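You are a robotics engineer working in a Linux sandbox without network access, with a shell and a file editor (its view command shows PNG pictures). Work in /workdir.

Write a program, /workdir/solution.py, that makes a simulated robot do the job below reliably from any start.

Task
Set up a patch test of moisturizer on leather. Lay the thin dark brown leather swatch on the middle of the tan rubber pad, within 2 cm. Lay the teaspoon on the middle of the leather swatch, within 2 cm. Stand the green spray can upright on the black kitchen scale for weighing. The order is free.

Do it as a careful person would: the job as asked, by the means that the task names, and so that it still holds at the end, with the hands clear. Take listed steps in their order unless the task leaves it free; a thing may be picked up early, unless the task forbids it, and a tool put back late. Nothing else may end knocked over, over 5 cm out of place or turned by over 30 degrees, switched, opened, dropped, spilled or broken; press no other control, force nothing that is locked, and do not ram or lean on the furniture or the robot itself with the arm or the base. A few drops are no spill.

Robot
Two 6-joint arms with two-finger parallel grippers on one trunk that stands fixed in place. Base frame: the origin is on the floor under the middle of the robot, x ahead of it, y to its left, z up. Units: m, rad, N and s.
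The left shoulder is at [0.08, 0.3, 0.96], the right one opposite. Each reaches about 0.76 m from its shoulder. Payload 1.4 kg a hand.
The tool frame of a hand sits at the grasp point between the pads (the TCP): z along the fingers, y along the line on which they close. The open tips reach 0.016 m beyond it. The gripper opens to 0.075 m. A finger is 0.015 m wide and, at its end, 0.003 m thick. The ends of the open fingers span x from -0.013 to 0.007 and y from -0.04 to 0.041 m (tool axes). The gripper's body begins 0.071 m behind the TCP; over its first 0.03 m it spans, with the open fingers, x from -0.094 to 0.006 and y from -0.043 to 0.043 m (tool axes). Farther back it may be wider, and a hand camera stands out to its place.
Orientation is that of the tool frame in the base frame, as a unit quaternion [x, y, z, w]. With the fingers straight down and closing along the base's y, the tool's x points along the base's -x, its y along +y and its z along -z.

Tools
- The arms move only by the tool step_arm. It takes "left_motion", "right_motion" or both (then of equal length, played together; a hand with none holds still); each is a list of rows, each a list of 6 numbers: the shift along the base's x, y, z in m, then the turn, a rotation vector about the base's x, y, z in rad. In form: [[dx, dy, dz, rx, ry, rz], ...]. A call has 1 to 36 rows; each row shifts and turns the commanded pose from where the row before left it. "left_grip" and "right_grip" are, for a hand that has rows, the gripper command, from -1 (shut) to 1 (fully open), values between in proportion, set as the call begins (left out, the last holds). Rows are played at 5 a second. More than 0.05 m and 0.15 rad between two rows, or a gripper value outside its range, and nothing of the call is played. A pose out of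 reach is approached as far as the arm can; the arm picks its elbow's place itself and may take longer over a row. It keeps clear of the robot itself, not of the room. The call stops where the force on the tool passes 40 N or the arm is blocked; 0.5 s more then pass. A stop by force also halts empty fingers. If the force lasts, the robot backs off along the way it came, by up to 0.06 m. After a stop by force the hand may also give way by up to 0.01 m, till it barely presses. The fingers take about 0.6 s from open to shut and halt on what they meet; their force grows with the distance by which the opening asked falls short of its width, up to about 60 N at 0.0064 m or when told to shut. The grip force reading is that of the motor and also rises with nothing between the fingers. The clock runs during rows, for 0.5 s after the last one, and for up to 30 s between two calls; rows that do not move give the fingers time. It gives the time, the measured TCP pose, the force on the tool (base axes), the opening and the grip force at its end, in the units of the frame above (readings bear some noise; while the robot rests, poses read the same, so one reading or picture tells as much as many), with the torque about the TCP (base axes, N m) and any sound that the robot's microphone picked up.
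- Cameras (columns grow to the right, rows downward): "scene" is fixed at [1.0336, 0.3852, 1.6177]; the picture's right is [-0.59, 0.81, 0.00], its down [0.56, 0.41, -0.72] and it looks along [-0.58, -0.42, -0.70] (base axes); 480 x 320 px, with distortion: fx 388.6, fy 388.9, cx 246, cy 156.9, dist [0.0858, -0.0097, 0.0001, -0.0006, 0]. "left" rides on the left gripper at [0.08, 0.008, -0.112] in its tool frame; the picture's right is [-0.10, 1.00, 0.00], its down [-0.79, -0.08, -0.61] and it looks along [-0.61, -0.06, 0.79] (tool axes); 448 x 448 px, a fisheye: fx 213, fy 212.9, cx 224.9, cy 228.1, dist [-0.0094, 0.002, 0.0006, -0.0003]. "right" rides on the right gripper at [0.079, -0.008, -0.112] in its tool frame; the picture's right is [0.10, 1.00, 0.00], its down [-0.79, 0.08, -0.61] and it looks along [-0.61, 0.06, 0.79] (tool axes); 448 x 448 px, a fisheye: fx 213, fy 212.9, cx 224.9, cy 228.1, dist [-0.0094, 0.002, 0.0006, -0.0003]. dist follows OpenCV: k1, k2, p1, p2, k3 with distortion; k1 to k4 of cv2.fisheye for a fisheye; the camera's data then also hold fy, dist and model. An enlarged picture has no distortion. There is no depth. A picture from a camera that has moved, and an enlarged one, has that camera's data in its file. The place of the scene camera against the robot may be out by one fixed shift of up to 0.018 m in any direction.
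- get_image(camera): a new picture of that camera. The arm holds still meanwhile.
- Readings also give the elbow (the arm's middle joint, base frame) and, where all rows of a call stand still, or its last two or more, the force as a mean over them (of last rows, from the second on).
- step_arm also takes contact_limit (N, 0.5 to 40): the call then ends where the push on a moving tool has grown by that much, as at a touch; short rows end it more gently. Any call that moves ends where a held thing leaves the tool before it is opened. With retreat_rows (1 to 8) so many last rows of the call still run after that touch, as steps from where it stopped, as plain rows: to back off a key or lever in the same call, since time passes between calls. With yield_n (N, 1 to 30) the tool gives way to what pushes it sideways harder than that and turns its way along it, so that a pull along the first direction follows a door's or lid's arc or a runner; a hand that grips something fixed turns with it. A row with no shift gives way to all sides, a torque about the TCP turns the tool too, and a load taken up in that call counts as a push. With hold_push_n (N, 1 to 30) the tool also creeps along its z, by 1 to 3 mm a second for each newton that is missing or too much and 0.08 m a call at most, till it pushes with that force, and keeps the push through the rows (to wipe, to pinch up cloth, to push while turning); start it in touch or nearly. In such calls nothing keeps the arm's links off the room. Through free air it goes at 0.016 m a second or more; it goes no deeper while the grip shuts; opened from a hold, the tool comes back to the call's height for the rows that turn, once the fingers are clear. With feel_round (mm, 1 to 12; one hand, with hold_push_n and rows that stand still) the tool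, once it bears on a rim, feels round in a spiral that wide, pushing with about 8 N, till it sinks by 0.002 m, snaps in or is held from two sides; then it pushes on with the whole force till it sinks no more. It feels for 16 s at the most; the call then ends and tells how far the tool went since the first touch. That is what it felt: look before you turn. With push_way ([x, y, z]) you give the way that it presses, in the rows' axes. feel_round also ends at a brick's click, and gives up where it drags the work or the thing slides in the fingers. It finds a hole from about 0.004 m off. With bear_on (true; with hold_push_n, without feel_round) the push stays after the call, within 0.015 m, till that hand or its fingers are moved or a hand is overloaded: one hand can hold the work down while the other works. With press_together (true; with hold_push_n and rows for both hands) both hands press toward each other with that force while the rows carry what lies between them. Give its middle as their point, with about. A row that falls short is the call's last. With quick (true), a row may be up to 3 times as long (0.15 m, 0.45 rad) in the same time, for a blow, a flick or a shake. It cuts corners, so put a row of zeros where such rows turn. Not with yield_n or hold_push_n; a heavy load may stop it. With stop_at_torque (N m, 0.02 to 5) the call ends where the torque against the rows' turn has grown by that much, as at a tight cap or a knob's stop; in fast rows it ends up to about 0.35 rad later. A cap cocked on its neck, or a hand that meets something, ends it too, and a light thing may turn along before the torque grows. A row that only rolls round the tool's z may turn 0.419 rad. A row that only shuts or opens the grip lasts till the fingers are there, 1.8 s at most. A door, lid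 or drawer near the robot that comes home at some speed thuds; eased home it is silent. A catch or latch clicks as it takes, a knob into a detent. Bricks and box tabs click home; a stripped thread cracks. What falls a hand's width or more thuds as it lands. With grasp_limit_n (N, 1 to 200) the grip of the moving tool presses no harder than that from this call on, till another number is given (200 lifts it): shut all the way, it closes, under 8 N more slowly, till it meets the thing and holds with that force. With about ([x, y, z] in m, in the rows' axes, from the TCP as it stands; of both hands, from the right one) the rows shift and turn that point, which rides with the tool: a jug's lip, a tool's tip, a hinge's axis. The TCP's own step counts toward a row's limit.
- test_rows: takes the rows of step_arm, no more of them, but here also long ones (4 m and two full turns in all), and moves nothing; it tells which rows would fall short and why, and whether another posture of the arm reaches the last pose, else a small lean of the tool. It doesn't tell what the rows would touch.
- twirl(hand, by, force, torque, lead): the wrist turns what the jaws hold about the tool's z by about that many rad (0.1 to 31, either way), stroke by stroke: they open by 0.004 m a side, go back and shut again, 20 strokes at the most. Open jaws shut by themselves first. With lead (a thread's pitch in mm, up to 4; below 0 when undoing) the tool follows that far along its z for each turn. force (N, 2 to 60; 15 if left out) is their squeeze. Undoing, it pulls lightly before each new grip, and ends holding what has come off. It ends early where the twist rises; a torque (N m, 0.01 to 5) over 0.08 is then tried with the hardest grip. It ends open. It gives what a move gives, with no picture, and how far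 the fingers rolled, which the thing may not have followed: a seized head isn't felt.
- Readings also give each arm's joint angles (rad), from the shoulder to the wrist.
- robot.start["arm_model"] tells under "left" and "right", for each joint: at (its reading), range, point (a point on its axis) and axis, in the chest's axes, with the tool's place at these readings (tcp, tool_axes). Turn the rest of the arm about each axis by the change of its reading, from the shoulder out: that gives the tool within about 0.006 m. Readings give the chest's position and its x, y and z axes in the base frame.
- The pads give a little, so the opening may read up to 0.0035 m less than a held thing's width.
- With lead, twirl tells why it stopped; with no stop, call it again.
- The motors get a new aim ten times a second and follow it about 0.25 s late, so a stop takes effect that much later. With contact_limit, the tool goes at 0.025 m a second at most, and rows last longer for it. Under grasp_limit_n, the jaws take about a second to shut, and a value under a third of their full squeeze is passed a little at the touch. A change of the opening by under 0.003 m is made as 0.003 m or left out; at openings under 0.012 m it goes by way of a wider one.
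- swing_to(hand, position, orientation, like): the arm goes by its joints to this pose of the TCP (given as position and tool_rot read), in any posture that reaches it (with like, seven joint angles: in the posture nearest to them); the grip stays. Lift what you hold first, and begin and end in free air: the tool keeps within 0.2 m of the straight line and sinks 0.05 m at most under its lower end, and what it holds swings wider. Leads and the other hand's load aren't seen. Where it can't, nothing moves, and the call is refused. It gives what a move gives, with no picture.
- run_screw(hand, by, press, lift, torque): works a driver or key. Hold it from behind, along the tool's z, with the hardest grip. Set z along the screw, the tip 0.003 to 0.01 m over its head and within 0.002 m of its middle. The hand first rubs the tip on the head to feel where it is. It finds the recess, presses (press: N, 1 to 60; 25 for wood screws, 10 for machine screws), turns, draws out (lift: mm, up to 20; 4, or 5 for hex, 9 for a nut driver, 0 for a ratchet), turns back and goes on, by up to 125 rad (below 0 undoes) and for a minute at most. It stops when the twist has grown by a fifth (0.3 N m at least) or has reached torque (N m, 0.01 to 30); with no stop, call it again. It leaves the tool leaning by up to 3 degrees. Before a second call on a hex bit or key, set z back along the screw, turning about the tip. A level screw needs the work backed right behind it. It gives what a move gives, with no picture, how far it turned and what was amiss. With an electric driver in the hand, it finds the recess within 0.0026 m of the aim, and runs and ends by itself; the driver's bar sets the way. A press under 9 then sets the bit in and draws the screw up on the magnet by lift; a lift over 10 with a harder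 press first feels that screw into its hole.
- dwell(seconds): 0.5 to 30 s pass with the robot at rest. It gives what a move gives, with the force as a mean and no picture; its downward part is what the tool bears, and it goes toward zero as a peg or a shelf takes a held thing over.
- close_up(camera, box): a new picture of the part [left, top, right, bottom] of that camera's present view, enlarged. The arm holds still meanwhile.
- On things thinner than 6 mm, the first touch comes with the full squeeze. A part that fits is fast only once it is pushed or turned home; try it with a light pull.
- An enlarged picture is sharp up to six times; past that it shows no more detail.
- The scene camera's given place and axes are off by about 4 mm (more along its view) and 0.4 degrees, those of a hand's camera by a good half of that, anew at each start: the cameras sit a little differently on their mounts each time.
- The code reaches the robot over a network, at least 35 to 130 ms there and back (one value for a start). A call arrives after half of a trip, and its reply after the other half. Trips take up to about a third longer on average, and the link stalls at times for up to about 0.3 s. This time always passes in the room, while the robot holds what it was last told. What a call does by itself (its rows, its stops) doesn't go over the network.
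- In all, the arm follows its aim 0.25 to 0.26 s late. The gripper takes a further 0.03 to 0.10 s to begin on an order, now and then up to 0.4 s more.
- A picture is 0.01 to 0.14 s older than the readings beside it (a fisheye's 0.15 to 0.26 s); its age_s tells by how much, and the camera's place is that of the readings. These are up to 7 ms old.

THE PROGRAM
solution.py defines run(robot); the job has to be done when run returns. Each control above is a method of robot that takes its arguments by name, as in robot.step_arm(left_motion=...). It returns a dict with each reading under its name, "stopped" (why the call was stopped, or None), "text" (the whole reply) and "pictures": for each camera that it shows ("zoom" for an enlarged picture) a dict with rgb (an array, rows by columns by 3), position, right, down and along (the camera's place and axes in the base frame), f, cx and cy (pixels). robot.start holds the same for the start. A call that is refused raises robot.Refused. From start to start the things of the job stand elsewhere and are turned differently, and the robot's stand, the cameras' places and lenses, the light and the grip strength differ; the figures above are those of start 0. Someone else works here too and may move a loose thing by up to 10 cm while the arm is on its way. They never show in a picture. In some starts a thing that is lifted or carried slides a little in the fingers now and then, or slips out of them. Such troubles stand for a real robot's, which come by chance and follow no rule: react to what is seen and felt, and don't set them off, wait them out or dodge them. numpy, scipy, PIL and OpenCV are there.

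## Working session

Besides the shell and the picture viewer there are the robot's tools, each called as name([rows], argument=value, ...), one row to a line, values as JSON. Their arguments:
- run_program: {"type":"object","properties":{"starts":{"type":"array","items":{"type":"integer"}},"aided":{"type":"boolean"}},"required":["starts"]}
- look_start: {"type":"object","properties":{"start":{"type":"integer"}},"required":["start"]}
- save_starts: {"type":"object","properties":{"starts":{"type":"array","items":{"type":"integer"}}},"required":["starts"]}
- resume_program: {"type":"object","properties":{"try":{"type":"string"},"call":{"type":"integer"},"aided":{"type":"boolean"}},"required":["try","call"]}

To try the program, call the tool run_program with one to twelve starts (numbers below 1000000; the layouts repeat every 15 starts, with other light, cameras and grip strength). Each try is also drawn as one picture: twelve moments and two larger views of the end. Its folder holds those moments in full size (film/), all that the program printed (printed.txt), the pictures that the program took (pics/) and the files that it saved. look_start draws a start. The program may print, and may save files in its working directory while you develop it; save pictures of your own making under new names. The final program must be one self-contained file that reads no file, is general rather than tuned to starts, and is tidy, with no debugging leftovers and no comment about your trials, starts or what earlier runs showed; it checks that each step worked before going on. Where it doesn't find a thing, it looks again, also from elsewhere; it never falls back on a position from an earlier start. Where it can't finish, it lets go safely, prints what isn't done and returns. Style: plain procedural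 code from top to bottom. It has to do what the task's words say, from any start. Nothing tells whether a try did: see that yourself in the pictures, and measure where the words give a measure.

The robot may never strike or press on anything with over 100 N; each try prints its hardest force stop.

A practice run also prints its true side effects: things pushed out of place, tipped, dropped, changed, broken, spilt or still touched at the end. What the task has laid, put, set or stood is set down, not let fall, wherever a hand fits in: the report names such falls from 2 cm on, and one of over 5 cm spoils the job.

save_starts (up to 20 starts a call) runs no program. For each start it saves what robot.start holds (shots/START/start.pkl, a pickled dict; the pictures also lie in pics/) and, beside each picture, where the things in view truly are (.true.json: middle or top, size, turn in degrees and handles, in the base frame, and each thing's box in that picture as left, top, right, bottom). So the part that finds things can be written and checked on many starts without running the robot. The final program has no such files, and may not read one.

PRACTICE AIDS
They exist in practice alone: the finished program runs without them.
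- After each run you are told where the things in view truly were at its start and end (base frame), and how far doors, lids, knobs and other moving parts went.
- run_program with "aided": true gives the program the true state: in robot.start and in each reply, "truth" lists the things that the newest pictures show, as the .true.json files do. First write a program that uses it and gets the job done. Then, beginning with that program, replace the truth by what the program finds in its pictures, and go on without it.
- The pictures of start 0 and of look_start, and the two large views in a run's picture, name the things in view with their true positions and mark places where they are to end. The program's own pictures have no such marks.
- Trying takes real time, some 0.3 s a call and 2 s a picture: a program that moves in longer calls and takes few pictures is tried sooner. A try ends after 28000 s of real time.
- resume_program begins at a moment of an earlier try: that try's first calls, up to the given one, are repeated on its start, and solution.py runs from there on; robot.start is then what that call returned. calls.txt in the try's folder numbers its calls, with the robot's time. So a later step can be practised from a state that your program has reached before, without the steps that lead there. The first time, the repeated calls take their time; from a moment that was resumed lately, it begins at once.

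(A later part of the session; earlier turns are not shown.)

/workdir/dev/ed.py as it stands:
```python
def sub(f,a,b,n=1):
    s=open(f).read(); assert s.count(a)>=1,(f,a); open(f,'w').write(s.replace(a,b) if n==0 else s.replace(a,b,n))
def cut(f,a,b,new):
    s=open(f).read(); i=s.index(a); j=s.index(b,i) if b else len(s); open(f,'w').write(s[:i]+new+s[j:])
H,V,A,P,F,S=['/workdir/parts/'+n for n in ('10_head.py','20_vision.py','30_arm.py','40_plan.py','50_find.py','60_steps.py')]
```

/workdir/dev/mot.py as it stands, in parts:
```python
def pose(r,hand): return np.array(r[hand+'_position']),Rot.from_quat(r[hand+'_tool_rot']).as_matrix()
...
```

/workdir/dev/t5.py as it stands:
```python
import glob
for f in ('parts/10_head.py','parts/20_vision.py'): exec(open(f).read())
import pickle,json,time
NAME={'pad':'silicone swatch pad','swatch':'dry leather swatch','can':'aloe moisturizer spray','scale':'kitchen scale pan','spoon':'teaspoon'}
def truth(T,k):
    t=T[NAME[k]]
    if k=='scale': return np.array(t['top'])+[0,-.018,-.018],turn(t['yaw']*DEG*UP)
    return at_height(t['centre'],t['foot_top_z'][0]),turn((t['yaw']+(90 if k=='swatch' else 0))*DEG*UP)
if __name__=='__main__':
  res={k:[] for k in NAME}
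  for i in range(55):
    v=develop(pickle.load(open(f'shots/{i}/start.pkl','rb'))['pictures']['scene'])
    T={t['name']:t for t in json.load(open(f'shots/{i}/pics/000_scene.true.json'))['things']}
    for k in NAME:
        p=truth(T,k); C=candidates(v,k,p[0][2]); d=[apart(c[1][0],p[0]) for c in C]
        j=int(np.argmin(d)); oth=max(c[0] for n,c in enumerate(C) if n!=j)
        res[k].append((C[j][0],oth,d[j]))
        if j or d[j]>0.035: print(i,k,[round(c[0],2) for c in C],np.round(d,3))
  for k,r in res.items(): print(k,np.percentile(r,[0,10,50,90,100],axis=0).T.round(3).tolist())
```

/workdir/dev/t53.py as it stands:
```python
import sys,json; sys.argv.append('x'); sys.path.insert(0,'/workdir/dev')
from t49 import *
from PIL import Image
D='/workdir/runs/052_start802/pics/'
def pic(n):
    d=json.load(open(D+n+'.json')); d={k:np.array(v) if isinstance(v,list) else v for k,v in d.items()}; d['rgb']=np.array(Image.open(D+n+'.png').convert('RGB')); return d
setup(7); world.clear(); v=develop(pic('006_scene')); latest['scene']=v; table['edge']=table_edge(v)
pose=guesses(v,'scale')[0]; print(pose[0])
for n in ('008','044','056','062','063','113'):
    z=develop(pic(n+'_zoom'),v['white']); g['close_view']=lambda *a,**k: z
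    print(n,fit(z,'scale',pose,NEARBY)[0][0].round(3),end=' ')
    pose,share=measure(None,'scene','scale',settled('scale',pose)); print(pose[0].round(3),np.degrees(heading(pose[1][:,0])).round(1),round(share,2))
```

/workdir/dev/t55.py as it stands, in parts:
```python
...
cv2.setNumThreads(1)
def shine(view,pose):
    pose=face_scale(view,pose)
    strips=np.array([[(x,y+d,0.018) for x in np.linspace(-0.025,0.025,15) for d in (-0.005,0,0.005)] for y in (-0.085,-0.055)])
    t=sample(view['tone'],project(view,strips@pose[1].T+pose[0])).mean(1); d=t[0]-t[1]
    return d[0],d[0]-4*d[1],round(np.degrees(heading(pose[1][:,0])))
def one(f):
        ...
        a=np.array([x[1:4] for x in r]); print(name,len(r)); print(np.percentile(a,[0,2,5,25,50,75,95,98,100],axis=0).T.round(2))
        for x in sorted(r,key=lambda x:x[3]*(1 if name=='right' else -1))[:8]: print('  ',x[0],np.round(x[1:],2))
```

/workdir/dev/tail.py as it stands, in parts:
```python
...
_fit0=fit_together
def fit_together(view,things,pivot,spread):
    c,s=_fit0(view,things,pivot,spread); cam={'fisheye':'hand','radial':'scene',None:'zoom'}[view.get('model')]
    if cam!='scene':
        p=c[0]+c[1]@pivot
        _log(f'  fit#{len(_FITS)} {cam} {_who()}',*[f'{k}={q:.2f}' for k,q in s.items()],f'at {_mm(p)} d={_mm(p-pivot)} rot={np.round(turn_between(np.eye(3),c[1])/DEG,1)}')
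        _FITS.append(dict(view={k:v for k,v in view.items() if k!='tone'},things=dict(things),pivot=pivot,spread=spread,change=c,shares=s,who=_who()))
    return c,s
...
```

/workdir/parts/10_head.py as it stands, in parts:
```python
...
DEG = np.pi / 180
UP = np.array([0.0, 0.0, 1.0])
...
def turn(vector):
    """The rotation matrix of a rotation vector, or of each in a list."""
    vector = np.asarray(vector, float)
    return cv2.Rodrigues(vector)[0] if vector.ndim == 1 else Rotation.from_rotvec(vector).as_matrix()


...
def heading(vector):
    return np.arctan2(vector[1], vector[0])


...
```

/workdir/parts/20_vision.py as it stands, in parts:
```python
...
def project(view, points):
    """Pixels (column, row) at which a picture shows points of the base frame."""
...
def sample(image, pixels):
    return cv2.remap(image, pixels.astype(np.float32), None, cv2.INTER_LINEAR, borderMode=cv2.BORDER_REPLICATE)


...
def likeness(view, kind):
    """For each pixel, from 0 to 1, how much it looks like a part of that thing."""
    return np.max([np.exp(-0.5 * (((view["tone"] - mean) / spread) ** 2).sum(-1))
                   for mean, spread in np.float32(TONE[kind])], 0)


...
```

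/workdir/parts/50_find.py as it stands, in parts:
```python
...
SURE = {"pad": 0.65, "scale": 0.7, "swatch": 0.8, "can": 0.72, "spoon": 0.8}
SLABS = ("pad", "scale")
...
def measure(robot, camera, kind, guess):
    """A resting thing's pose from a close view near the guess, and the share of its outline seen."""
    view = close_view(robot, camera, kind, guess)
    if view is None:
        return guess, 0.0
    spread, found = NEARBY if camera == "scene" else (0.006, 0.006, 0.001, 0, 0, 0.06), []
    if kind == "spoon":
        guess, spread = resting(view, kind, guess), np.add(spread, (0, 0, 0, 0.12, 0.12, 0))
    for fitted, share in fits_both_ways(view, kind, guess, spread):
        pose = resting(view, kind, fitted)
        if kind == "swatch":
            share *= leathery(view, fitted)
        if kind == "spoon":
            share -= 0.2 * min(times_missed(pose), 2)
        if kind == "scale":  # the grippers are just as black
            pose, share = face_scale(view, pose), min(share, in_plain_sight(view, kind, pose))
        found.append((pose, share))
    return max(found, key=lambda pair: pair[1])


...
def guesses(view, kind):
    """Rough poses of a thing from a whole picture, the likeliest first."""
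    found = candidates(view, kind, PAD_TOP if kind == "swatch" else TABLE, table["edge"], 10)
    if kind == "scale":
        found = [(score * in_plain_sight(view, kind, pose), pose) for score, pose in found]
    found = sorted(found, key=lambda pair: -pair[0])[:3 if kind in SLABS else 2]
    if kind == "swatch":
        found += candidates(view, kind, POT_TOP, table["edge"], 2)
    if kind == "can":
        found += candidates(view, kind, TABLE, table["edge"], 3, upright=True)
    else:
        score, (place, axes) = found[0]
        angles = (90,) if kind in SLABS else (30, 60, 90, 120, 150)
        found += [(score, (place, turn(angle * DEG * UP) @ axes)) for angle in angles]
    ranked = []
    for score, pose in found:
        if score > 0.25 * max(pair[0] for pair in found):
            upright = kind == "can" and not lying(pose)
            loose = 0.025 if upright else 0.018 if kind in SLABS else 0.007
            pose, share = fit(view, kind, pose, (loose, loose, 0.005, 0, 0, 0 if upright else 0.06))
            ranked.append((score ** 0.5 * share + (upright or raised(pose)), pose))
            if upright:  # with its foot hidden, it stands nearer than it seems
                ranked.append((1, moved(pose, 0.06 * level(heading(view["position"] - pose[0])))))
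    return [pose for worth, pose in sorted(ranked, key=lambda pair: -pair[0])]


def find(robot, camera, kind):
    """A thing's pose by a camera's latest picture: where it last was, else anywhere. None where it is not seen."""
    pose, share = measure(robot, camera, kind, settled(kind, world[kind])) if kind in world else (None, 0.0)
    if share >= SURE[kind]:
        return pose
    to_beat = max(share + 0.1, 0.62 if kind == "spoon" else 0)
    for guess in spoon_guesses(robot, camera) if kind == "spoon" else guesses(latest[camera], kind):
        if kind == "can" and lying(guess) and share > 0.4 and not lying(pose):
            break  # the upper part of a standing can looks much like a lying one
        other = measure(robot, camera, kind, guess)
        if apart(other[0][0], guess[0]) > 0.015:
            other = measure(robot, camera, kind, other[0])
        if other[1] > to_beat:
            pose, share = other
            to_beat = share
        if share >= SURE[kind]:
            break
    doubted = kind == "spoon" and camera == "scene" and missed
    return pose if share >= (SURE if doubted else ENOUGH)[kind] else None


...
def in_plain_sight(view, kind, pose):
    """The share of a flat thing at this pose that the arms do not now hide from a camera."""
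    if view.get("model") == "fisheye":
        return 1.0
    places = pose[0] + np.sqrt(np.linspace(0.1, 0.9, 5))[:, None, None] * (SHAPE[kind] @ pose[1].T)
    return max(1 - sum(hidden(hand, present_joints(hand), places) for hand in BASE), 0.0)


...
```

```bash
cd /workdir && python3 - <<'E'
s=open('dev/t55.py').read()
a=s.index('def shine'); b=s.index('def one')
s=s[:a]+'''def shine(view,pose):
    ends=np.array([[(x,side*y,0.018) for x in np.linspace(-0.07,0.07,15) for y in (0.085,0.1,0.104)] for side in (1,-1)])
    t={'tone':sample(view['tone'],project(view,ends@pose[1].T+pose[0]))}
    return -np.median(t['tone'][...,0],axis=1).max(),(likeness(t,'scale')>likeness(t,'table')).mean(1).min(),round(np.degrees(heading(pose[1][:,0])))
'''+s[b:]
open('dev/t55.py','w').write(s.replace("np.round(x[1:],2)","np.round(x[1:],2).tolist()").replace('[:8]','[:12]'))
E
timeout 560 python3 dev/t55.py
```

```text
right 127
[[ 0.24  0.41  0.56  0.87  0.93  0.98  1.    1.    1.  ]
 [-0.01  0.31  0.69  1.31  1.46  1.53  1.6   1.61  1.72]
 [ 0.02  0.38  0.6   0.84  0.87  0.89  0.89  0.9   0.91]]
   018_start60 [0.24, -0.01, 0.02, 177.0]
   018_start60 [0.48, 0.09, 0.04, -180.0]
   029_start335 [0.55, 0.22, 0.29, -180.0]
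   029_start335 [0.38, 0.71, 0.47, -179.0]
   051_start525 [0.55, 0.68, 0.51, 179.0]
   018_start55 [0.89, 1.04, 0.56, 0.0]
   021_start66 [0.91, 1.4, 0.6, 0.0]
   029_start309 [0.91, 1.49, 0.6, 0.0]
   046_start709 [0.57, 0.92, 0.6, -180.0]
   018_start60 [0.41, 0.9, 0.62, 180.0]
   021_start72 [0.9, 1.22, 0.62, 0.0]
   034_start418 [0.82, 1.14, 0.67, 0.0]
wrong 478
[[ 0.29  0.39  0.44  0.5   0.53  0.57  0.67  0.74  0.79]
 [-0.28 -0.12 -0.07  0.11  0.19  0.27  0.49  0.69  1.03]
 [ 0.    0.    0.    0.    0.    0.13  0.38  0.63  0.89]]
   051_start525 [0.51, 0.69, 0.89, -89.0]
   023_start85 [0.61, 0.94, 0.87, 90.0]
   034_start49 [0.46, 0.76, 0.84, 90.0]
   023_start85 [0.48, 0.94, 0.71, 89.0]
   027_start108 [0.58, 1.03, 0.71, 90.0]
   046_start709 [0.39, 0.61, 0.71, -90.0]
   034_start418 [0.49, 0.79, 0.69, 90.0]
   051_start525 [0.41, 0.66, 0.67, -90.0]
   018_start63 [0.55, 0.87, 0.64, 90.0]
   051_start525 [0.39, 0.68, 0.64, -90.0]
   020_start12 [0.5, 0.85, 0.62, 90.0]
   027_start102 [0.57, 0.74, 0.58, 90.0]
```

```bash
cd /workdir && grep "FOUND scene scale\|both_ways scale" runs/051_start525/log.txt | grep -v confirm | cut -c1-130; python3 - <<'E'
import sys; sys.path.insert(0,'dev')
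from ed import *
sub(V,'''def fit_together(''','''def black_at_ends(view, pose):
    """From 0.7 to 1: whether the scale fills its outline at this pose to both ends, as it does not when turned across."""
    ends = np.array([[(x, side * y, 0.018) for x in np.linspace(-0.07, 0.07, 15) for y in (0.085, 0.1, 0.104)]
                     for side in (1, -1)])
    seen = {"tone": sample(view["tone"], project(view, ends @ pose[1].T + pose[0]))}
    return min(0.7 + 0.6 * (likeness(seen, "scale") > likeness(seen, "table")).mean(1).min(), 1)


def fit_together(''')
sub(F,"""min(share, in_plain_sight(view, kind, pose))""","""min(share * black_at_ends(view, pose), in_plain_sight(view, kind, pose))""")
sub(F,"""    else:
        score, (place, axes) = found[0]
        angles = (90,) if kind in SLABS else (30, 60, 90, 120, 150)
        found += [(score, (place, turn(angle * DEG * UP) @ axes)) for angle in angles]
""","""    else:
        turned = itertools.product(found, [90]) if kind in SLABS else itertools.product(found[:1], range(30, 180, 30))
        found += [(score, (place, turn(angle * DEG * UP) @ axes)) for (score, (place, axes)), angle in turned]
""")
sub(F,"""        if share >= SURE[kind]:
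            break
    doubted""","""        if share >= SURE[kind] + 0.15 * (kind in SLABS):  # two sides of a slab also fit when it is turned across
            break
    doubted""")
E
awk 'length>125' parts/*.py; python3 dev/t53.py; timeout 560 python3 dev/t42.py scale,pad 2>&1 | tail -15
```

```text
  fit#1 zoom find>measure>fits_both_ways scale=0.56 at [770 -48 912] d=[7 1 -4] rot=[0.  0.  0.9]
  fit#2 zoom find>measure>fits_both_ways scale=0.52 at [738 -31 920] d=[2 3 1] rot=[0. 0. 1.]
  fit#3 zoom find>measure>fits_both_ways scale=0.24 at [788 -125 915] d=[2 -0 1] rot=[ 0.   0.  -1.7]
  fit#4 zoom find>measure>fits_both_ways scale=0.27 at [445 -296 909] d=[-0 -5 -4] rot=[ 0.   0.  -1.4]
FOUND scene scale ('[768 -50 914]', -1)
  fit#28 zoom find>measure>fits_both_ways scale=0.66 at [772 -47 910] d=[3 2 -4] rot=[ 0.  0. -0.]
  fit#29 zoom find>measure>fits_both_ways scale=0.64 at [772 -47 911] d=[7 3 -4] rot=[0.  0.  0.5]
  fit#30 zoom find>measure>fits_both_ways scale=0.52 at [736 -33 922] d=[-5 0 5] rot=[0.  0.  0.9]
  fit#31 zoom find>measure>fits_both_ways scale=0.38 at [739 -50 907] d=[4 6 -10] rot=[0.  0.  7.8]
  fit#32 zoom find>measure>fits_both_ways scale=0.37 at [752 -45 902] d=[-1 -4 -7] rot=[ 0.   0.  -3.9]
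  fit#33 zoom find>measure>fits_both_ways scale=0.41 at [741 -55 914] d=[-1 -2 -0] rot=[ 0.   0.  -4.5]
FOUND scene scale ('[768 -50 914]', -1)
  fit#46 zoom find>measure>fits_both_ways scale=0.60 at [777 -44 907] d=[9 6 -7] rot=[0.  0.  0.8]
  fit#47 zoom find>measure>fits_both_ways scale=0.53 at [830 -49 920] d=[-0 -8 4] rot=[ 0.   0.  -2.5]
  fit#48 zoom find>measure>fits_both_ways scale=0.48 at [755 -58 924] d=[24 9 5] rot=[0.  0.  0.5]
  fit#49 zoom find>measure>fits_both_ways scale=0.58 at [777 -45 908] d=[12 6 -6] rot=[ 0.  0. -3.]
  fit#50 zoom find>measure>fits_both_ways scale=0.39 at [713 -81 930] d=[4 11 14] rot=[ 0.   0.  -2.2]
  fit#51 zoom find>measure>fits_both_ways scale=0.42 at [733 -78 922] d=[6 -7 8] rot=[0.  0.  1.2]
  fit#52 zoom find>measure>fits_both_ways scale=0.42 at [757 -47 911] d=[-4 1 -0] rot=[0.  0.  2.9]
  fit#56 zoom find>measure>fits_both_ways scale=0.57 at [777 -44 907] d=[9 5 -7] rot=[0. 0. 1.]
  fit#57 zoom find>measure>fits_both_ways scale=0.48 at [859 -70 897] d=[12 6 -14] rot=[ 0.   0.  -3.6]
  fit#58 zoom find>measure>fits_both_ways scale=0.42 at [800 0 922] d=[-5 -3 5] rot=[0.  0.  1.2]
  fit#59 zoom find>measure>fits_both_ways scale=0.42 at [818 -25 915] d=[-2 -1 1] rot=[ 0.   0.  -4.5]
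  fit#60 zoom find>measure>fits_both_ways scale=0.25 at [769 -188 929] d=[10 5 13] rot=[ 0.   0.  -3.4]
  fit#61 zoom find>measure>fits_both_ways scale=0.23 at [783 -178 916] d=[0 3 2] rot=[ 0.   0.  -2.5]
  fit#63 zoom find>measure>fits_both_ways scale=0.61 at [776 -45 908] d=[7 5 -6] rot=[0.  0.  0.8]
  fit#64 zoom find>measure>fits_both_ways scale=0.62 at [773 -47 911] d=[12 21 -9] rot=[0.  0.  0.8]
  fit#65 zoom find>measure>fits_both_ways scale=0.59 at [775 -45 908] d=[6 4 -6] rot=[0. 0. 0.]
  fit#66 zoom find>measure>fits_both_ways scale=0.50 at [737 -77 921] d=[-5 13 7] rot=[0.  0.  1.2]
  fit#67 zoom find>measure>fits_both_ways scale=0.45 at [742 -75 917] d=[-2 -3 3] rot=[0.  0.  0.3]
  fit#68 zoom find>measure>fits_both_ways scale=0.31 at [802 -145 922] d=[6 0 10] rot=[0. 0. 3.]
  fit#69 zoom find>measure>fits_both_ways scale=0.39 at [730 -44 913] d=[-4 5 -1] rot=[0.  0.  4.3]
FOUND scene scale ('[770 -50 914]', 0)
[ 0.87161628 -0.17501598  0.91343601]
008 [ 0.876 -0.174  0.918] [ 0.873 -0.176  0.914] 90.2 0.52
044 [ 0.872 -0.176  0.915] [ 0.872 -0.176  0.914] -89.6 0.03
056 [ 0.882 -0.171  0.925] [ 0.874 -0.177  0.914] 90.0 0.51
062 [ 0.876 -0.174  0.918] [ 0.873 -0.176  0.914] 90.0 0.5
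063 [ 0.875 -0.174  0.917] [ 0.873 -0.176  0.914] 90.3 0.49
113 [ 0.876 -0.173  0.919] [ 0.872 -0.176  0.914] 89.3 0.44
scale [[0.001, 0.004, 0.014, 0.024, 9.0], [0.0, 0.018, 0.205, 0.829, 2.039], [0.0, 0.746, 0.983, 1.0, 1.0], [0.0, 0.0, 0.0, 0.0, 0.0]]
   525 0 [ 0.15 -0.51  1.59] [9. 0. 0. 0.]
   545 5 [0.18 0.49 1.81] [0.038 0.071 0.867 0.   ]
pad [[0.002, 0.004, 0.014, 0.024, 0.034], [0.003, 0.045, 0.284, 0.727, 1.204], [0.479, 0.689, 1.0, 1.0, 1.0], [0.0, 0.0, 0.0, 0.257, 0.6]]
   13 13 [0.07 0.44 1.77] [ 0.006 -0.155  0.479  0.55 ]
   503 8 [0.25 0.63 1.52] [ 0.012 -0.721  0.544  0.6  ]
   545 5 [0.18 0.49 1.81] [0.034 0.919 0.505 0.5  ]
```

```bash
cd /workdir && cat dev/build.sh && dev/build.sh "dict(stop=('swatch',))" && wc -l solution.py && tail -40 solution.py
```

```text
#!/bin/bash
# build.sh [final | 'dict(...)']
cd /workdir; cat parts/*.py > solution.py
if [ "$1" != final ]; then echo "_CFG=${1:-dict()}" >> solution.py; cat dev/tail.py >> solution.py; fi
python3 -m py_compile solution.py; rm -rf __pycache__
1710 solution.py
                    if t['name']==nn:
                        v=(t.get('centre',t.get('top')),t.get('yaw'),t.get('tilt'),t.get('foot_top_z'))
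                        if _T.get(kk)!=v: _T[kk]=v; _log('    TRUE',kk,*v)
            return r
        return _g
_cs0=can_standings
def can_standings(hand,in_hand,blocks,lean,doubt):
    return [] if lean<_CFG.get('lean',0)*DEG and not doubt else _cs0(hand,in_hand,blocks,lean,doubt)
_ps0=plan_can_standing
def plan_can_standing(hand,in_hand,start,doubt=0.0,**k):
    r=_ps0(hand,in_hand,start,doubt,**k)
    if not doubt: _log('  PLAN',_mm(r[1][0]-scale_pan()),'lean',round(np.degrees(np.arccos(min(1,r[1][1][2,2]))),1),'tool',_mm(join(r[1],inverse(in_hand))[0]),'pan',_mm(scale_pan()),'bias',_mm(bias[hand][0]),np.round(turn_between(np.eye(3),bias[hand][1])/DEG,1),'inhand',_mm(in_hand[0]))
    return r
_begin0=begin
def begin(robot):
    _begin0(robot)
    if 'pot' in _CFG: world['pot']=(np.array([*_CFG['pot'],TABLE]),np.eye(3))
_find0=find
def find(robot,camera,kind):
    p=_find0(robot,camera,kind)
    if 'confirm' not in _who(): _log('FOUND',camera,kind,p and (_mm(p[0]),round(heading(p[1][:,0])/DEG)))
    if camera=='scene' and kind in _CFG.get('blind',()): _CFG['blind'].remove(kind); return None
    return p
_run0=run
_job0=do_step
class _End(BaseException): pass
def do_step(robot,kind):
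    _log('JOB',kind,{k:_mm(v[0]) for k,v in world.items()})
    if kind in _CFG.get('stop',()): raise _End()
    _job0(robot,kind)
def print(*a): _log('PRINT',*a); _sys.stdout.write(' '.join(map(str,a))[:150]+'\n')
def run(robot):
    for k in _CFG.get('skip',()): PLACE.pop(k)
    try: _run0(_R(robot))
    except _End: pass
    except Exception:
        _log(_tb.format_exc()); _sys.stdout.write(_tb.format_exc()[-300:])
    finally:
        _log('bias',{h:(_mm(b[0])) for h,b in bias.items()})
        _pickle.dump(_FITS,open('fits.pkl','wb'))
```

run_program(starts=[802,525], aided=true)

```text
start 802: the program ran to its end; ended at 19 s after 11 calls; force stops 0; side effects: none; picture: runs/054_start802/film.png
truly, at the start (base frame, m): dry leather swatch middle [0.61, -0.27, 1.01], turned -90.0 degrees; silicone swatch pad middle [0.549, -0.07, 0.92], turned 80.0 degrees; teaspoon middle [0.561, 0.15, 0.921], turned 0.0 degrees; aloe moisturizer spray middle [0.612, -0.43, 1.009], turned 142.0 degrees; kitchen scale pan top [0.83, -0.186, 0.932], turned 0.0 degrees; cotton bud pot middle [0.61, -0.27, 0.961], turned -90.0 degrees; aloe spray collar middle [0.612, -0.43, 1.111], turned to 0.0 degrees (shut 0.0, open 35.0); aloe spray button middle [0.612, -0.43, 1.126], slid to -0.0 (shut 0.0, open 0.004); kitchen scale middle [0.83, -0.204, 0.923], turned 0.0 degrees
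truly, at the end (base frame, m): dry leather swatch middle [0.61, -0.27, 1.01], turned -90.0 degrees; silicone swatch pad middle [0.549, -0.07, 0.92], turned 80.0 degrees; teaspoon middle [0.561, 0.15, 0.921], turned 0.0 degrees; aloe moisturizer spray middle [0.612, -0.43, 1.009], turned 142.0 degrees; kitchen scale pan top [0.83, -0.186, 0.932], turned 0.0 degrees; aloe spray collar middle [0.612, -0.43, 1.111], turned to 0.0 degrees (shut 0.0, open 35.0); aloe spray button middle [0.612, -0.43, 1.126], slid to -0.0 (shut 0.0, open 0.004); cotton bud pot middle [0.61, -0.27, 0.961], turned -90.0 degrees
truly, parts that move: aloe spray collar turns from 0 (shut) to 35 (open) degrees: 0 at the start, 0 to 0 on the way, 0 at the end; aloe spray button slides from 0 (shut) to 4 (open) mm: -0 at the start, -0 to -0 on the way, -0 at the end

start 525: the program ran to its end; ended at 21 s after 16 calls; force stops 0; side effects: none; picture: runs/054_start525/film.png
truly, at the start (base frame, m): dry leather swatch middle [0.61, -0.07, 1.01], turned -90.0 degrees; silicone swatch pad middle [0.522, 0.104, 0.92], turned 172.0 degrees; teaspoon middle [0.616, 0.264, 0.921], turned 0.0 degrees; aloe moisturizer spray middle [0.666, -0.235, 1.009], turned 87.0 degrees; kitchen scale pan top [0.744, -0.032, 0.932], turned 0.0 degrees; cotton bud pot middle [0.61, -0.07, 0.961], turned -90.0 degrees; aloe spray collar middle [0.666, -0.235, 1.111], turned to 0.0 degrees (shut 0.0, open 35.0); aloe spray button middle [0.666, -0.235, 1.126], slid to -0.0 (shut 0.0, open 0.004); kitchen scale middle [0.744, -0.05, 0.923], turned 0.0 degrees
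truly, at the end (base frame, m): dry leather swatch middle [0.61, -0.07, 1.01], turned -90.0 degrees; silicone swatch pad middle [0.522, 0.104, 0.92], turned 172.0 degrees; teaspoon middle [0.616, 0.264, 0.921], turned 0.0 degrees; aloe moisturizer spray middle [0.666, -0.235, 1.009], turned 87.0 degrees; kitchen scale pan top [0.744, -0.032, 0.932], turned 0.0 degrees
truly, parts that move: aloe spray collar turns from 0 (shut) to 35 (open) degrees: 0 at the start, 0 to 0 on the way, 0 at the end; aloe spray button slides from 0 (shut) to 4 (open) mm: -0 at the start, -0 to -0 on the way, -0 at the end
```

```bash
cd /workdir && cat parts/10_head.py parts/20_vision.py
```

```text
"""Patch test: leather swatch onto the pad, spray can onto the scale, teaspoon onto the swatch.

The scene camera finds the things by colour and outline. The hand camera measures each one again
from close by, in the frame of the arm's own readings, before it is gripped or laid on.
A pose is a pair (position, rotation matrix). Lengths are in m, angles in rad.
"""
import itertools

import cv2
import numpy as np
from scipy.spatial import ConvexHull
from scipy.spatial.transform import Rotation

DEG = np.pi / 180
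UP = np.array([0.0, 0.0, 1.0])

# Heights of the surfaces that things rest on.
TABLE = 0.914
PAD_TOP = TABLE + 0.012
SCALE_TOP = TABLE + 0.018
POT_TOP = TABLE + 0.095
CAN_RADIUS = 0.026


# ---------------------------------------------------------------- geometry

def turn(vector):
    """The rotation matrix of a rotation vector, or of each in a list."""
    vector = np.asarray(vector, float)
    return cv2.Rodrigues(vector)[0] if vector.ndim == 1 else Rotation.from_rotvec(vector).as_matrix()


def turn_between(a, b):
    return Rotation.from_matrix(b @ a.T).as_rotvec()


def heading(vector):
    return np.arctan2(vector[1], vector[0])


def level(angle):
    return np.array([np.cos(angle), np.sin(angle), 0.0])


def apart(a, b):
    """Distance between two points as seen from above."""
    return float(np.hypot(a[0] - b[0], a[1] - b[1]))


def at_height(point, z):
    return np.array([point[0], point[1], z])


def join(a, b):
    """Pose b, given in the frame of pose a, in the frame that a is given in."""
    return a[0] + a[1] @ b[0], a[1] @ b[1]


def inverse(a):
    return -a[1].T @ a[0], a[1].T


def moved(pose, shift):
    return pose[0] + shift, pose[1]


def backed(pose, back, up=0.0):
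    """A tool pose drawn back along its fingers, and raised."""
    return moved(pose, up * UP - back * pose[1][:, 2])


def pointing(yaw, pitch, roll=0.0):
    """Tool axes with the fingers toward yaw, dipped by pitch; at roll 0 they close level."""
    return turn(yaw * UP) @ turn([0, np.pi / 2 + pitch, 0]) @ turn(roll * UP)


def raised(swatch):
    """Whether the swatch lies up on the pot of cotton buds."""
    return swatch[0][2] > TABLE + 0.055


def lying(can):
    return can[1][2, 2] < 0.7


def lying_can(middle, yaw):
    """The pose of a can that lies with its middle over this point of the ground and its top toward yaw."""
    return middle + CAN_RADIUS * UP - 0.1 * level(yaw), pointing(yaw, 0)


def slab(length, width, corner, layers):
    """Points on a box with rounded corners; layers are (height, inset)."""
    points = []
    for (z, inset), k, a in itertools.product(layers, range(4), (0, 30, 60, 90)):
        middle = np.sign(level((90 * k + 45) * DEG)) * [length / 2 - corner, width / 2 - corner, 0]
        points.append(middle + (corner - inset) * level((90 * k + a) * DEG) + z * UP)
    return np.array(points)


def spoon_rim():
    """The rim of the teaspoon, in order round it; its bowl is at +x."""
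    side = [(-0.069, 0.0035, 0.002), (-0.064, 0.0046, 0.002), (-0.046, 0.0042, 0.002), (-0.026, 0.0035, 0.005),
            (-0.002, 0.0027, 0.010), (0.017, 0.0022, 0.013), (0.023, 0.003, 0.012)]
    side += [(0.0465 - 0.0235 * np.cos(a), 0.0145 * np.sin(a), 0.010) for a in np.arange(25, 180, 15) * DEG]
    return np.vstack([side, (np.array(side) * [1, -1, 1])[::-1]])


# Each thing's points, about the middle of its underside.
SHAPE = {
    "pad": slab(0.15, 0.2, 0.006, [(0.002, 0), (0.009, 0), (0.012, 0.003)]),
    "scale": slab(0.17, 0.22, 0.017, [(0.014, 0), (0.018, 0.0005)]),
    "swatch": np.array([(x, s * y, z) for x, y in [(-0.074, 0.0595), (0.059, 0.060), (0.074, 0.045)]
                        for s in (1, -1) for z in (0, 0.002)]),
    "can": np.array([r * level(a) + z * UP for a in np.arange(0, 360, 15) * DEG for z, r in
                     [(0.001, 0.024), (0.006, 0.026), (0.125, 0.026), (0.145, 0.0245), (0.17, 0.0215),
                      (0.204, 0.0165), (0.221, 0.0145)]]),
    "spoon": spoon_rim(),
}

# Tones against the table top, each with its spread: log brightness, log red/green, log green/blue.
# A second tone is that of a side in the shade, or of a glossy surface where it mirrors the light.
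TONE = {
    "table": [((0.0, 0.0, 0.0), (0.5, 0.07, 0.07))],
    "pad": [((-0.44, 0.26, 0.19), (0.35, 0.07, 0.07))],
    "swatch": [((-1.05, 0.35, 0.29), (0.30, 0.11, 0.12)), ((-0.83, 0.24, 0.08), (0.19, 0.06, 0.07))],
    "can": [((-0.15, -0.07, 0.09), (0.45, 0.045, 0.06)), ((-0.45, -0.04, 0.16), (0.4, 0.04, 0.06))],
    "scale": [((-1.40, 0.03, 0.03), (0.45, 0.08, 0.16)), ((-0.70, 0.02, -0.17), (0.25, 0.06, 0.07))],
}


# ---------------------------------------------------------------- pictures

def project(view, points):
    """Pixels (column, row) at which a picture shows points of the base frame."""
    d = (np.asarray(points, float) - view["position"]) @ np.array([view["right"], view["down"], view["along"]]).T
    side = np.maximum(np.hypot(d[..., 0], d[..., 1]), 1e-9)
    if view.get("model") == "fisheye":
        r = np.arctan2(side, d[..., 2])
    else:
        r = np.minimum(side / np.maximum(d[..., 2], 1e-6), 20.0 if view.get("model") is None else 2.0)
    k = view.get("dist", (0, 0))
    r = r * (1 + k[0] * r ** 2 + k[1] * r ** 4) / side
    return np.stack([view["cx"] + view["f"] * r * d[..., 0],
                     view["cy"] + view.get("fy", view["f"]) * r * d[..., 1]], -1)


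def in_picture(view, pixels):
    rows, columns = view["rgb"].shape[:2]
    inside = (pixels > 2).all(-1) & (pixels < [columns - 3, rows - 3]).all(-1)
    if view.get("model") == "fisheye":
        inside &= np.hypot(pixels[..., 0] - view["cx"], pixels[..., 1] - view["cy"]) < 1.03 * view["f"]
    return inside


def sample(image, pixels):
    return cv2.remap(image, pixels.astype(np.float32), None, cv2.INTER_LINEAR, borderMode=cv2.BORDER_REPLICATE)


def grid(z, step):
    """Points that cover the work area at one height."""
    x, y = np.meshgrid(np.arange(0.15, 1.05, step), np.arange(-0.7, 0.7, step), indexing="ij")
    return np.dstack([x, y, np.full_like(x, z)])


def develop(picture, white=None):
    """A picture with its tones, measured against the table top's (white)."""
    light = np.log(cv2.GaussianBlur(picture["rgb"].astype(np.float32), (0, 0), 0.8) + 6)
    tone = np.dstack([light[..., 1], light[..., 0] - light[..., 1], light[..., 1] - light[..., 2]])
    if white is None:
        pixels = project(picture, grid(TABLE, 0.005)[56:140, 50:230])
        pixels = np.unique((pixels[in_picture(picture, pixels)] // 2 * 2).astype(int), axis=0)
        pixels = pixels[picture["rgb"][pixels[:, 1], pixels[:, 0]].max(-1) < 245]
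        seen = tone[pixels[:, 1], pixels[:, 0]] if len(pixels) > 200 else tone.reshape(-1, 3)
        seen = seen[seen[:, 0] >= np.percentile(seen[:, 0], 40)]
        white = np.median(seen[seen[:, 1] <= np.percentile(seen[:, 1], 20) + 0.12], axis=0)
    tone = tone - white
    tone[..., 1:] *= np.clip((255 - picture["rgb"].max(-1, keepdims=True)) / 12, 0, 1)
    return dict(picture, white=white, tone=tone)


def likeness(view, kind):
    """For each pixel, from 0 to 1, how much it looks like a part of that thing."""
    return np.max([np.exp(-0.5 * (((view["tone"] - mean) / spread) ** 2).sum(-1))
                   for mean, spread in np.float32(TONE[kind])], 0)


def outline(view, kind, pose, count=120):
    """Points along a thing's outline in a picture, and the outward directions there."""
    points = SHAPE[kind] @ pose[1].T + pose[0]
    rays = points - view["position"]
    rays /= np.linalg.norm(rays, axis=1, keepdims=True)
    order = np.arange(len(points))
    if kind != "spoon":
        frame = np.linalg.svd(rays.mean(0)[None])[2]
        flat = rays @ frame[1:].T / np.maximum(np.abs(rays @ frame[0]), 0.05)[:, None]
        order = ConvexHull(flat, qhull_options="QJ").vertices
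    order = np.append(order, order[0])
    way = np.append(0, np.cumsum(np.linalg.norm(np.diff(rays[order], axis=0), axis=1)))
    stops = np.linspace(0, way[-1], count, endpoint=False)
    rim = np.stack([np.interp(stops, way, points[order, k]) for k in range(3)], 1)
    pixels = project(view, rim)
    tangent = np.roll(pixels, -1, 0) - np.roll(pixels, 1, 0)
    outward = tangent[:, ::-1] * [1, -1] / (np.linalg.norm(tangent, axis=1, keepdims=True) + 1e-9)
    return rim, outward * np.sign(np.sum(outward * (pixels - pixels.mean(0))))


def edge_strength(view, kind, like, pixels, outward, span):
    """From 0 to 1: how well the picture shows that thing's border at these pixels."""
    step = sample(view["tone"], pixels - span * outward) - sample(view["tone"], pixels + span * outward)
    step = np.linalg.norm(step * np.float32([1, 3, 3]), axis=-1)
    if kind == "spoon":
        near, far = (sample(view["tone"], pixels + (s * span + 2) * outward)[..., 0] for s in (1, 3))
        weight = 1 / (1 + np.abs(near - far) / 0.25)
    else:
        inner, outer = (sample(like, pixels + s * (span + 1.5) * outward) for s in (-1, 1))
        # The scale's own shadow looks much like it, so there the outer side counts for less.
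        weight = (0.15 + 0.85 * np.sqrt(inner)) * (1 - (0.25 if kind == "scale" else 0.6) * outer)
    return step / (step + 0.15) * weight * in_picture(view, pixels)


def spoon_range(view, points):
    """Whether points are near enough to the camera for a spoon to be made out there."""
    return np.linalg.norm(points - view["position"], axis=-1) < (0.33 if view.get("model") == "fisheye" else 3)


def stands_out(view, pose):
    """From 0 to 1: how well a spoon fits here, with all parts of its rim on sharp edges and no brown within."""
    rim, outward = outline(view, "spoon", pose)
    millimetre = max(1.0, 0.001 * view["f"] / np.linalg.norm(pose[0] - view["position"]))
    across = project(view, rim)[:, None] + millimetre * np.arange(-1.5, 6.1, 0.5)[:, None] * outward[:, None]
    tone = sample(view["tone"], across) * [1, 2, 2]
    tone = (tone + np.roll(tone, 1, 0) + np.roll(tone, -1, 0)) / 3
    steps = np.linalg.norm(tone[:, 2:] - tone[:, :-2], axis=-1)
    clear = np.clip(steps[:, :5].max(1) / (steps[:, 8:].max(1) + 0.02) - 0.8, 0.03, 1)
    rimmed = np.prod([part.mean() for part in np.split(clear, (19, 38, 49, 60, 71, 82, 101))]) ** (1 / 8)
    inside = {"tone": sample(view["tone"], project(view, np.linspace(rim[1:60], rim[:60:-1], 7)[1:-1]))}
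    brown = np.maximum(likeness(inside, "pad"), likeness(inside, "swatch")).mean()
    return rimmed * min(1.25 * (1 - brown), 1) * spoon_range(view, pose[0])


def leathery(view, pose):
    """From 0 to 1: how far the swatch's outline at this pose parts the leather's tone from another."""
    rim = outline(view, "swatch", pose)[0] - pose[0]
    inside, inner, outer = (sample(view["tone"], project(view, pose[0] + np.linspace(near * rim, far * rim, 4)))
                            for near, far in [(0.7, 0.9), (0.9, 0.97), (1.03, 1.1)])
    steps = np.linalg.norm((inner - outer).reshape(4, 20, -1, 3).mean((0, 2)) * [1, 3, 3], axis=1)
    leather, rubber = (likeness({"tone": inside}, kind).mean() for kind in ("swatch", "pad"))
    return np.mean(np.minimum(steps / 0.35, 1) ** 2) * (leather > 0.6 * rubber)


def black_at_ends(view, pose):
    """From 0.7 to 1: whether the scale fills its outline at this pose to both ends, as it does not when turned across."""
    ends = np.array([[(x, side * y, 0.018) for x in np.linspace(-0.07, 0.07, 15) for y in (0.085, 0.1, 0.104)]
                     for side in (1, -1)])
    seen = {"tone": sample(view["tone"], project(view, ends @ pose[1].T + pose[0]))}
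    return min(0.7 + 0.6 * (likeness(seen, "scale") > likeness(seen, "table")).mean(1).min(), 1)


def fit_together(view, things, pivot, spread):
    """Lay the outlines of things on a picture, by one shift and one turn about a pivot, each within its spread.

    Gives that move as a pose, and for each thing the share of its outline that lies on clear edges.
    """
    spread, like = np.array(spread, float), {kind: likeness(view, kind) for kind in things if kind in TONE}

    def change(x):
        axes = turn(x[3:] * spread[3:])
        return pivot + x[:3] * spread[:3] - axes @ pivot, axes

    def shown(rim, xs):
        points = (rim - pivot) @ turn(xs[:, 3:] * spread[3:]).transpose(0, 2, 1)
        return project(view, points + (pivot + xs[:, :3] * spread[:3])[:, None])

    def edges(kind, x, reach):
        """Along an outline: how far off the nearest edge is, how clear it is, and how x moves the outline."""
        rim, outward = outline(view, kind, join(change(x), things[kind]))
        pixels = shown((rim - change(x)[0]) @ change(x)[1], x + np.vstack([np.zeros(6), 0.01 * np.eye(6)]))
        steps = np.linspace(-reach, reach, 41)
        strength = edge_strength(view, kind, like.get(kind), pixels[0][:, None] + steps[:, None] * outward[:, None],
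                                 outward[:, None], 1.0)
        crest = np.maximum(strength - 0.85 * strength.max(1, keepdims=True), 0)
        crest *= np.abs(steps - steps[strength.argmax(1), None]) < 2
        return (crest @ steps / (crest.sum(1) + 1e-9), np.minimum(strength.max(1) / 0.3, 1) ** 2,
                np.sum((pixels[1:] - pixels[0]) * outward, -1).T / 0.01, in_picture(view, pixels[0]))

    def ranked(trials):
        scores = -0.003 * (trials ** 2).sum(1)
        for kind, pose in things.items():
            rim, outward = outline(view, kind, pose, int(80 / len(things) ** 0.5))
            scores += edge_strength(view, kind, like.get(kind), shown(rim, trials), outward, 2.5).mean(1)
        return trials[np.argsort(-scores)]

    trials, starts = np.random.default_rng(0).normal(size=(6000, 6)), 6
    nearer = ranked(trials)
    if list(things) == ["spoon"]:
        nearer, starts = ranked(np.array([ranked(x + 0.3 * trials[:200])[0] for x in nearer[:40]])), 12
    slack = [[max(1.2, 0.0015 * len(things) ** 0.5 * view["f"] / np.linalg.norm(pose[0] - view["position"]))]
             for pose in things.values()]
    best = (-1.0, np.zeros(6), np.zeros(len(things)))
    for x in nearer[:starts]:
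        for reach in (4, 4, 3, 3, 2, 2) if list(things) == ["spoon"] else (12, 9, 6, 4, 3, 3):
            miss, clear, slope, inside = map(np.concatenate, zip(*(edges(kind, x, reach) for kind in things)))
            step = np.zeros(6)
            for _ in range(4):
                weight = 0.2 * clear / (1 + ((miss - slope @ step) / (0.5 + reach / 4)) ** 2)
                step = np.linalg.solve(slope.T * weight @ slope + np.eye(6), slope.T @ (weight * miss) - x)
            x = x + step
        on_edge = clear.reshape(len(things), -1) * (np.abs(miss - slope @ step).reshape(len(things), -1) < slack)
        shares = on_edge.mean(1) / np.maximum(inside.reshape(len(things), -1).mean(1), 0.75)
        if "spoon" in things:
            shares[list(things).index("spoon")] = stands_out(view, join(change(x), things["spoon"]))
        if shares.sum() - 0.004 * x @ x > best[0] and np.abs(x).max() < 5:
            best = (shares.sum() - 0.004 * x @ x, x, shares)
    return change(best[1]), dict(zip(things, map(float, best[2])))


def fit(view, kind, guess, spread):
    """A thing's pose in a picture, near a guess, and the share of its outline that is seen."""
    change, shares = fit_together(view, {kind: guess}, guess[0], spread)
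    return join(change, guess), shares[kind]


def from_above(view, image, places):
    pixels = project(view, places)
    return sample(image, pixels) * in_picture(view, pixels)


def table_edge(view):
    """The x of the table's near edge: the farthest line along y across which the brightness steps."""
    places = grid(TABLE, 0.005)[:70, 70:220]
    light, seen = from_above(view, view["tone"][..., 0], places), in_picture(view, project(view, places))
    steps = np.sort(np.abs(light[2:] - light[:-2]) * (seen[2:] & seen[:-2]), axis=1)[:, -70]
    return places[np.flatnonzero(steps >= min(0.3 * steps.max(), 0.12))[-1], 0, 0]


def odd_one_out(view, places, step):
    """For each place, from 0 to 1: how much the picture differs there from the ground round it."""
    fine = cv2.resize(places, None, fx=2, fy=2)
    pixels = project(view, fine)
    seen = sample(view["rgb"], pixels)
    ground = cv2.medianBlur(seen, int(0.018 / step) * 2 + 1)
    to_tone = np.float32([[0, 1.5, 0], [1, -1.5, 1.5], [0, 0, -1.5]])
    change = np.log((seen + np.float32(6)) / (ground + np.float32(6))) @ to_tone
    odd = (1 - np.exp(-(change ** 2).sum(-1) / 0.15 ** 2)) * (in_picture(view, pixels) & spoon_range(view, fine))
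    return cv2.resize(odd, places.shape[1::-1], interpolation=cv2.INTER_AREA)


def footprint_scores(view, kind, places, step):
    """For each place and a number of yaws: how well a lying thing and the ground round it match the picture."""
    points = SHAPE[kind]
    if kind == "can":
        foot, axes = lying_can(np.zeros(3), 0)
        points = points @ axes.T + foot
    places = places + 0.7 * points[:, 2].max() * UP
    if kind == "spoon":
        like = odd_one_out(view, places, step)
        known = np.max([likeness(view, k) for k in ("table", "pad", "swatch", "scale")], 0)
        ground = from_above(view, 0.3 + 0.7 * known, places) * (1 - like)
    else:
        like = from_above(view, likeness(view, kind), places)
        ground = from_above(view, likeness(view, "table") if kind == "scale" else 1 - likeness(view, kind), places)
    parts = [points[points[:, 0] * s > 0.02 * s] for s in (1, -1)] if kind == "spoon" else [points]
    yaws = np.arange(0, 360, 5) * DEG if kind == "spoon" else np.arange(0, 180, 10) * DEG
    size, scores = int((np.linalg.norm(points[:, :2], axis=1).max() + 0.03) / step), []
    for yaw in yaws:
        bodies = np.zeros((len(parts), 2 * size + 1, 2 * size + 1), np.uint8)
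        for body, part in zip(bodies, parts):
            corners = ((part @ turn(yaw * UP).T)[:, 1::-1] / step + size) * 16
            cv2.fillConvexPoly(body, cv2.convexHull(corners.astype(np.int32)), 1, shift=4)
        away = cv2.distanceTransform(1 - bodies.max(0), cv2.DIST_L2, 3) * step
        ring = (away > 0.006) & (away < 0.025)
        filled = [cv2.filter2D(like, -1, np.float32(body / body.sum())) for body in bodies]
        scores.append(np.prod(filled, 0) * cv2.filter2D(ground, -1, np.float32(ring / ring.sum())) ** 2)
    return np.array(scores), yaws


def column_scores(view, places):
    """For each place: how well an upright can there matches the picture."""
    like = likeness(view, "can")
    across = np.cross(places - view["position"], UP)
    across /= np.linalg.norm(across, axis=-1, keepdims=True) + 1e-9
    inside, left, right = (np.mean([from_above(view, like, places + z * UP + side * across)
                                    for z in np.arange(-0.01, 0.235, 0.02)], 0) for side in (0, 0.038, -0.038))
    beyond = np.mean([from_above(view, like, places + z * UP) for z in (-0.08, -0.06, 0.27, 0.29)], 0)
    return (inside - (left + right) / 2 - 0.3 * beyond)[None], [0.0]


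def candidates(view, kind, z, edge, count, upright=False):
    """The likeliest poses of a thing that rests at height z, with their scores, from a whole picture."""
    step = 0.0025 if kind == "spoon" else 0.005
    places = grid(z, step)
    scores, yaws = column_scores(view, places) if upright else footprint_scores(view, kind, places, step)
    best, found = scores.max(0) * (places[..., 0] > edge + 0.01), []
    for _ in range(count):
        i, j = np.unravel_index(best.argmax(), best.shape)
        place, yaw = places[i, j], yaws[scores[:, i, j].argmax()]
        pose = lying_can(place, yaw) if kind == "can" and not upright else (place, turn(yaw * UP))
        found.append((float(best[i, j]), pose))
        best[np.linalg.norm(places - place, axis=-1) < 0.07] = -1
    return found
```

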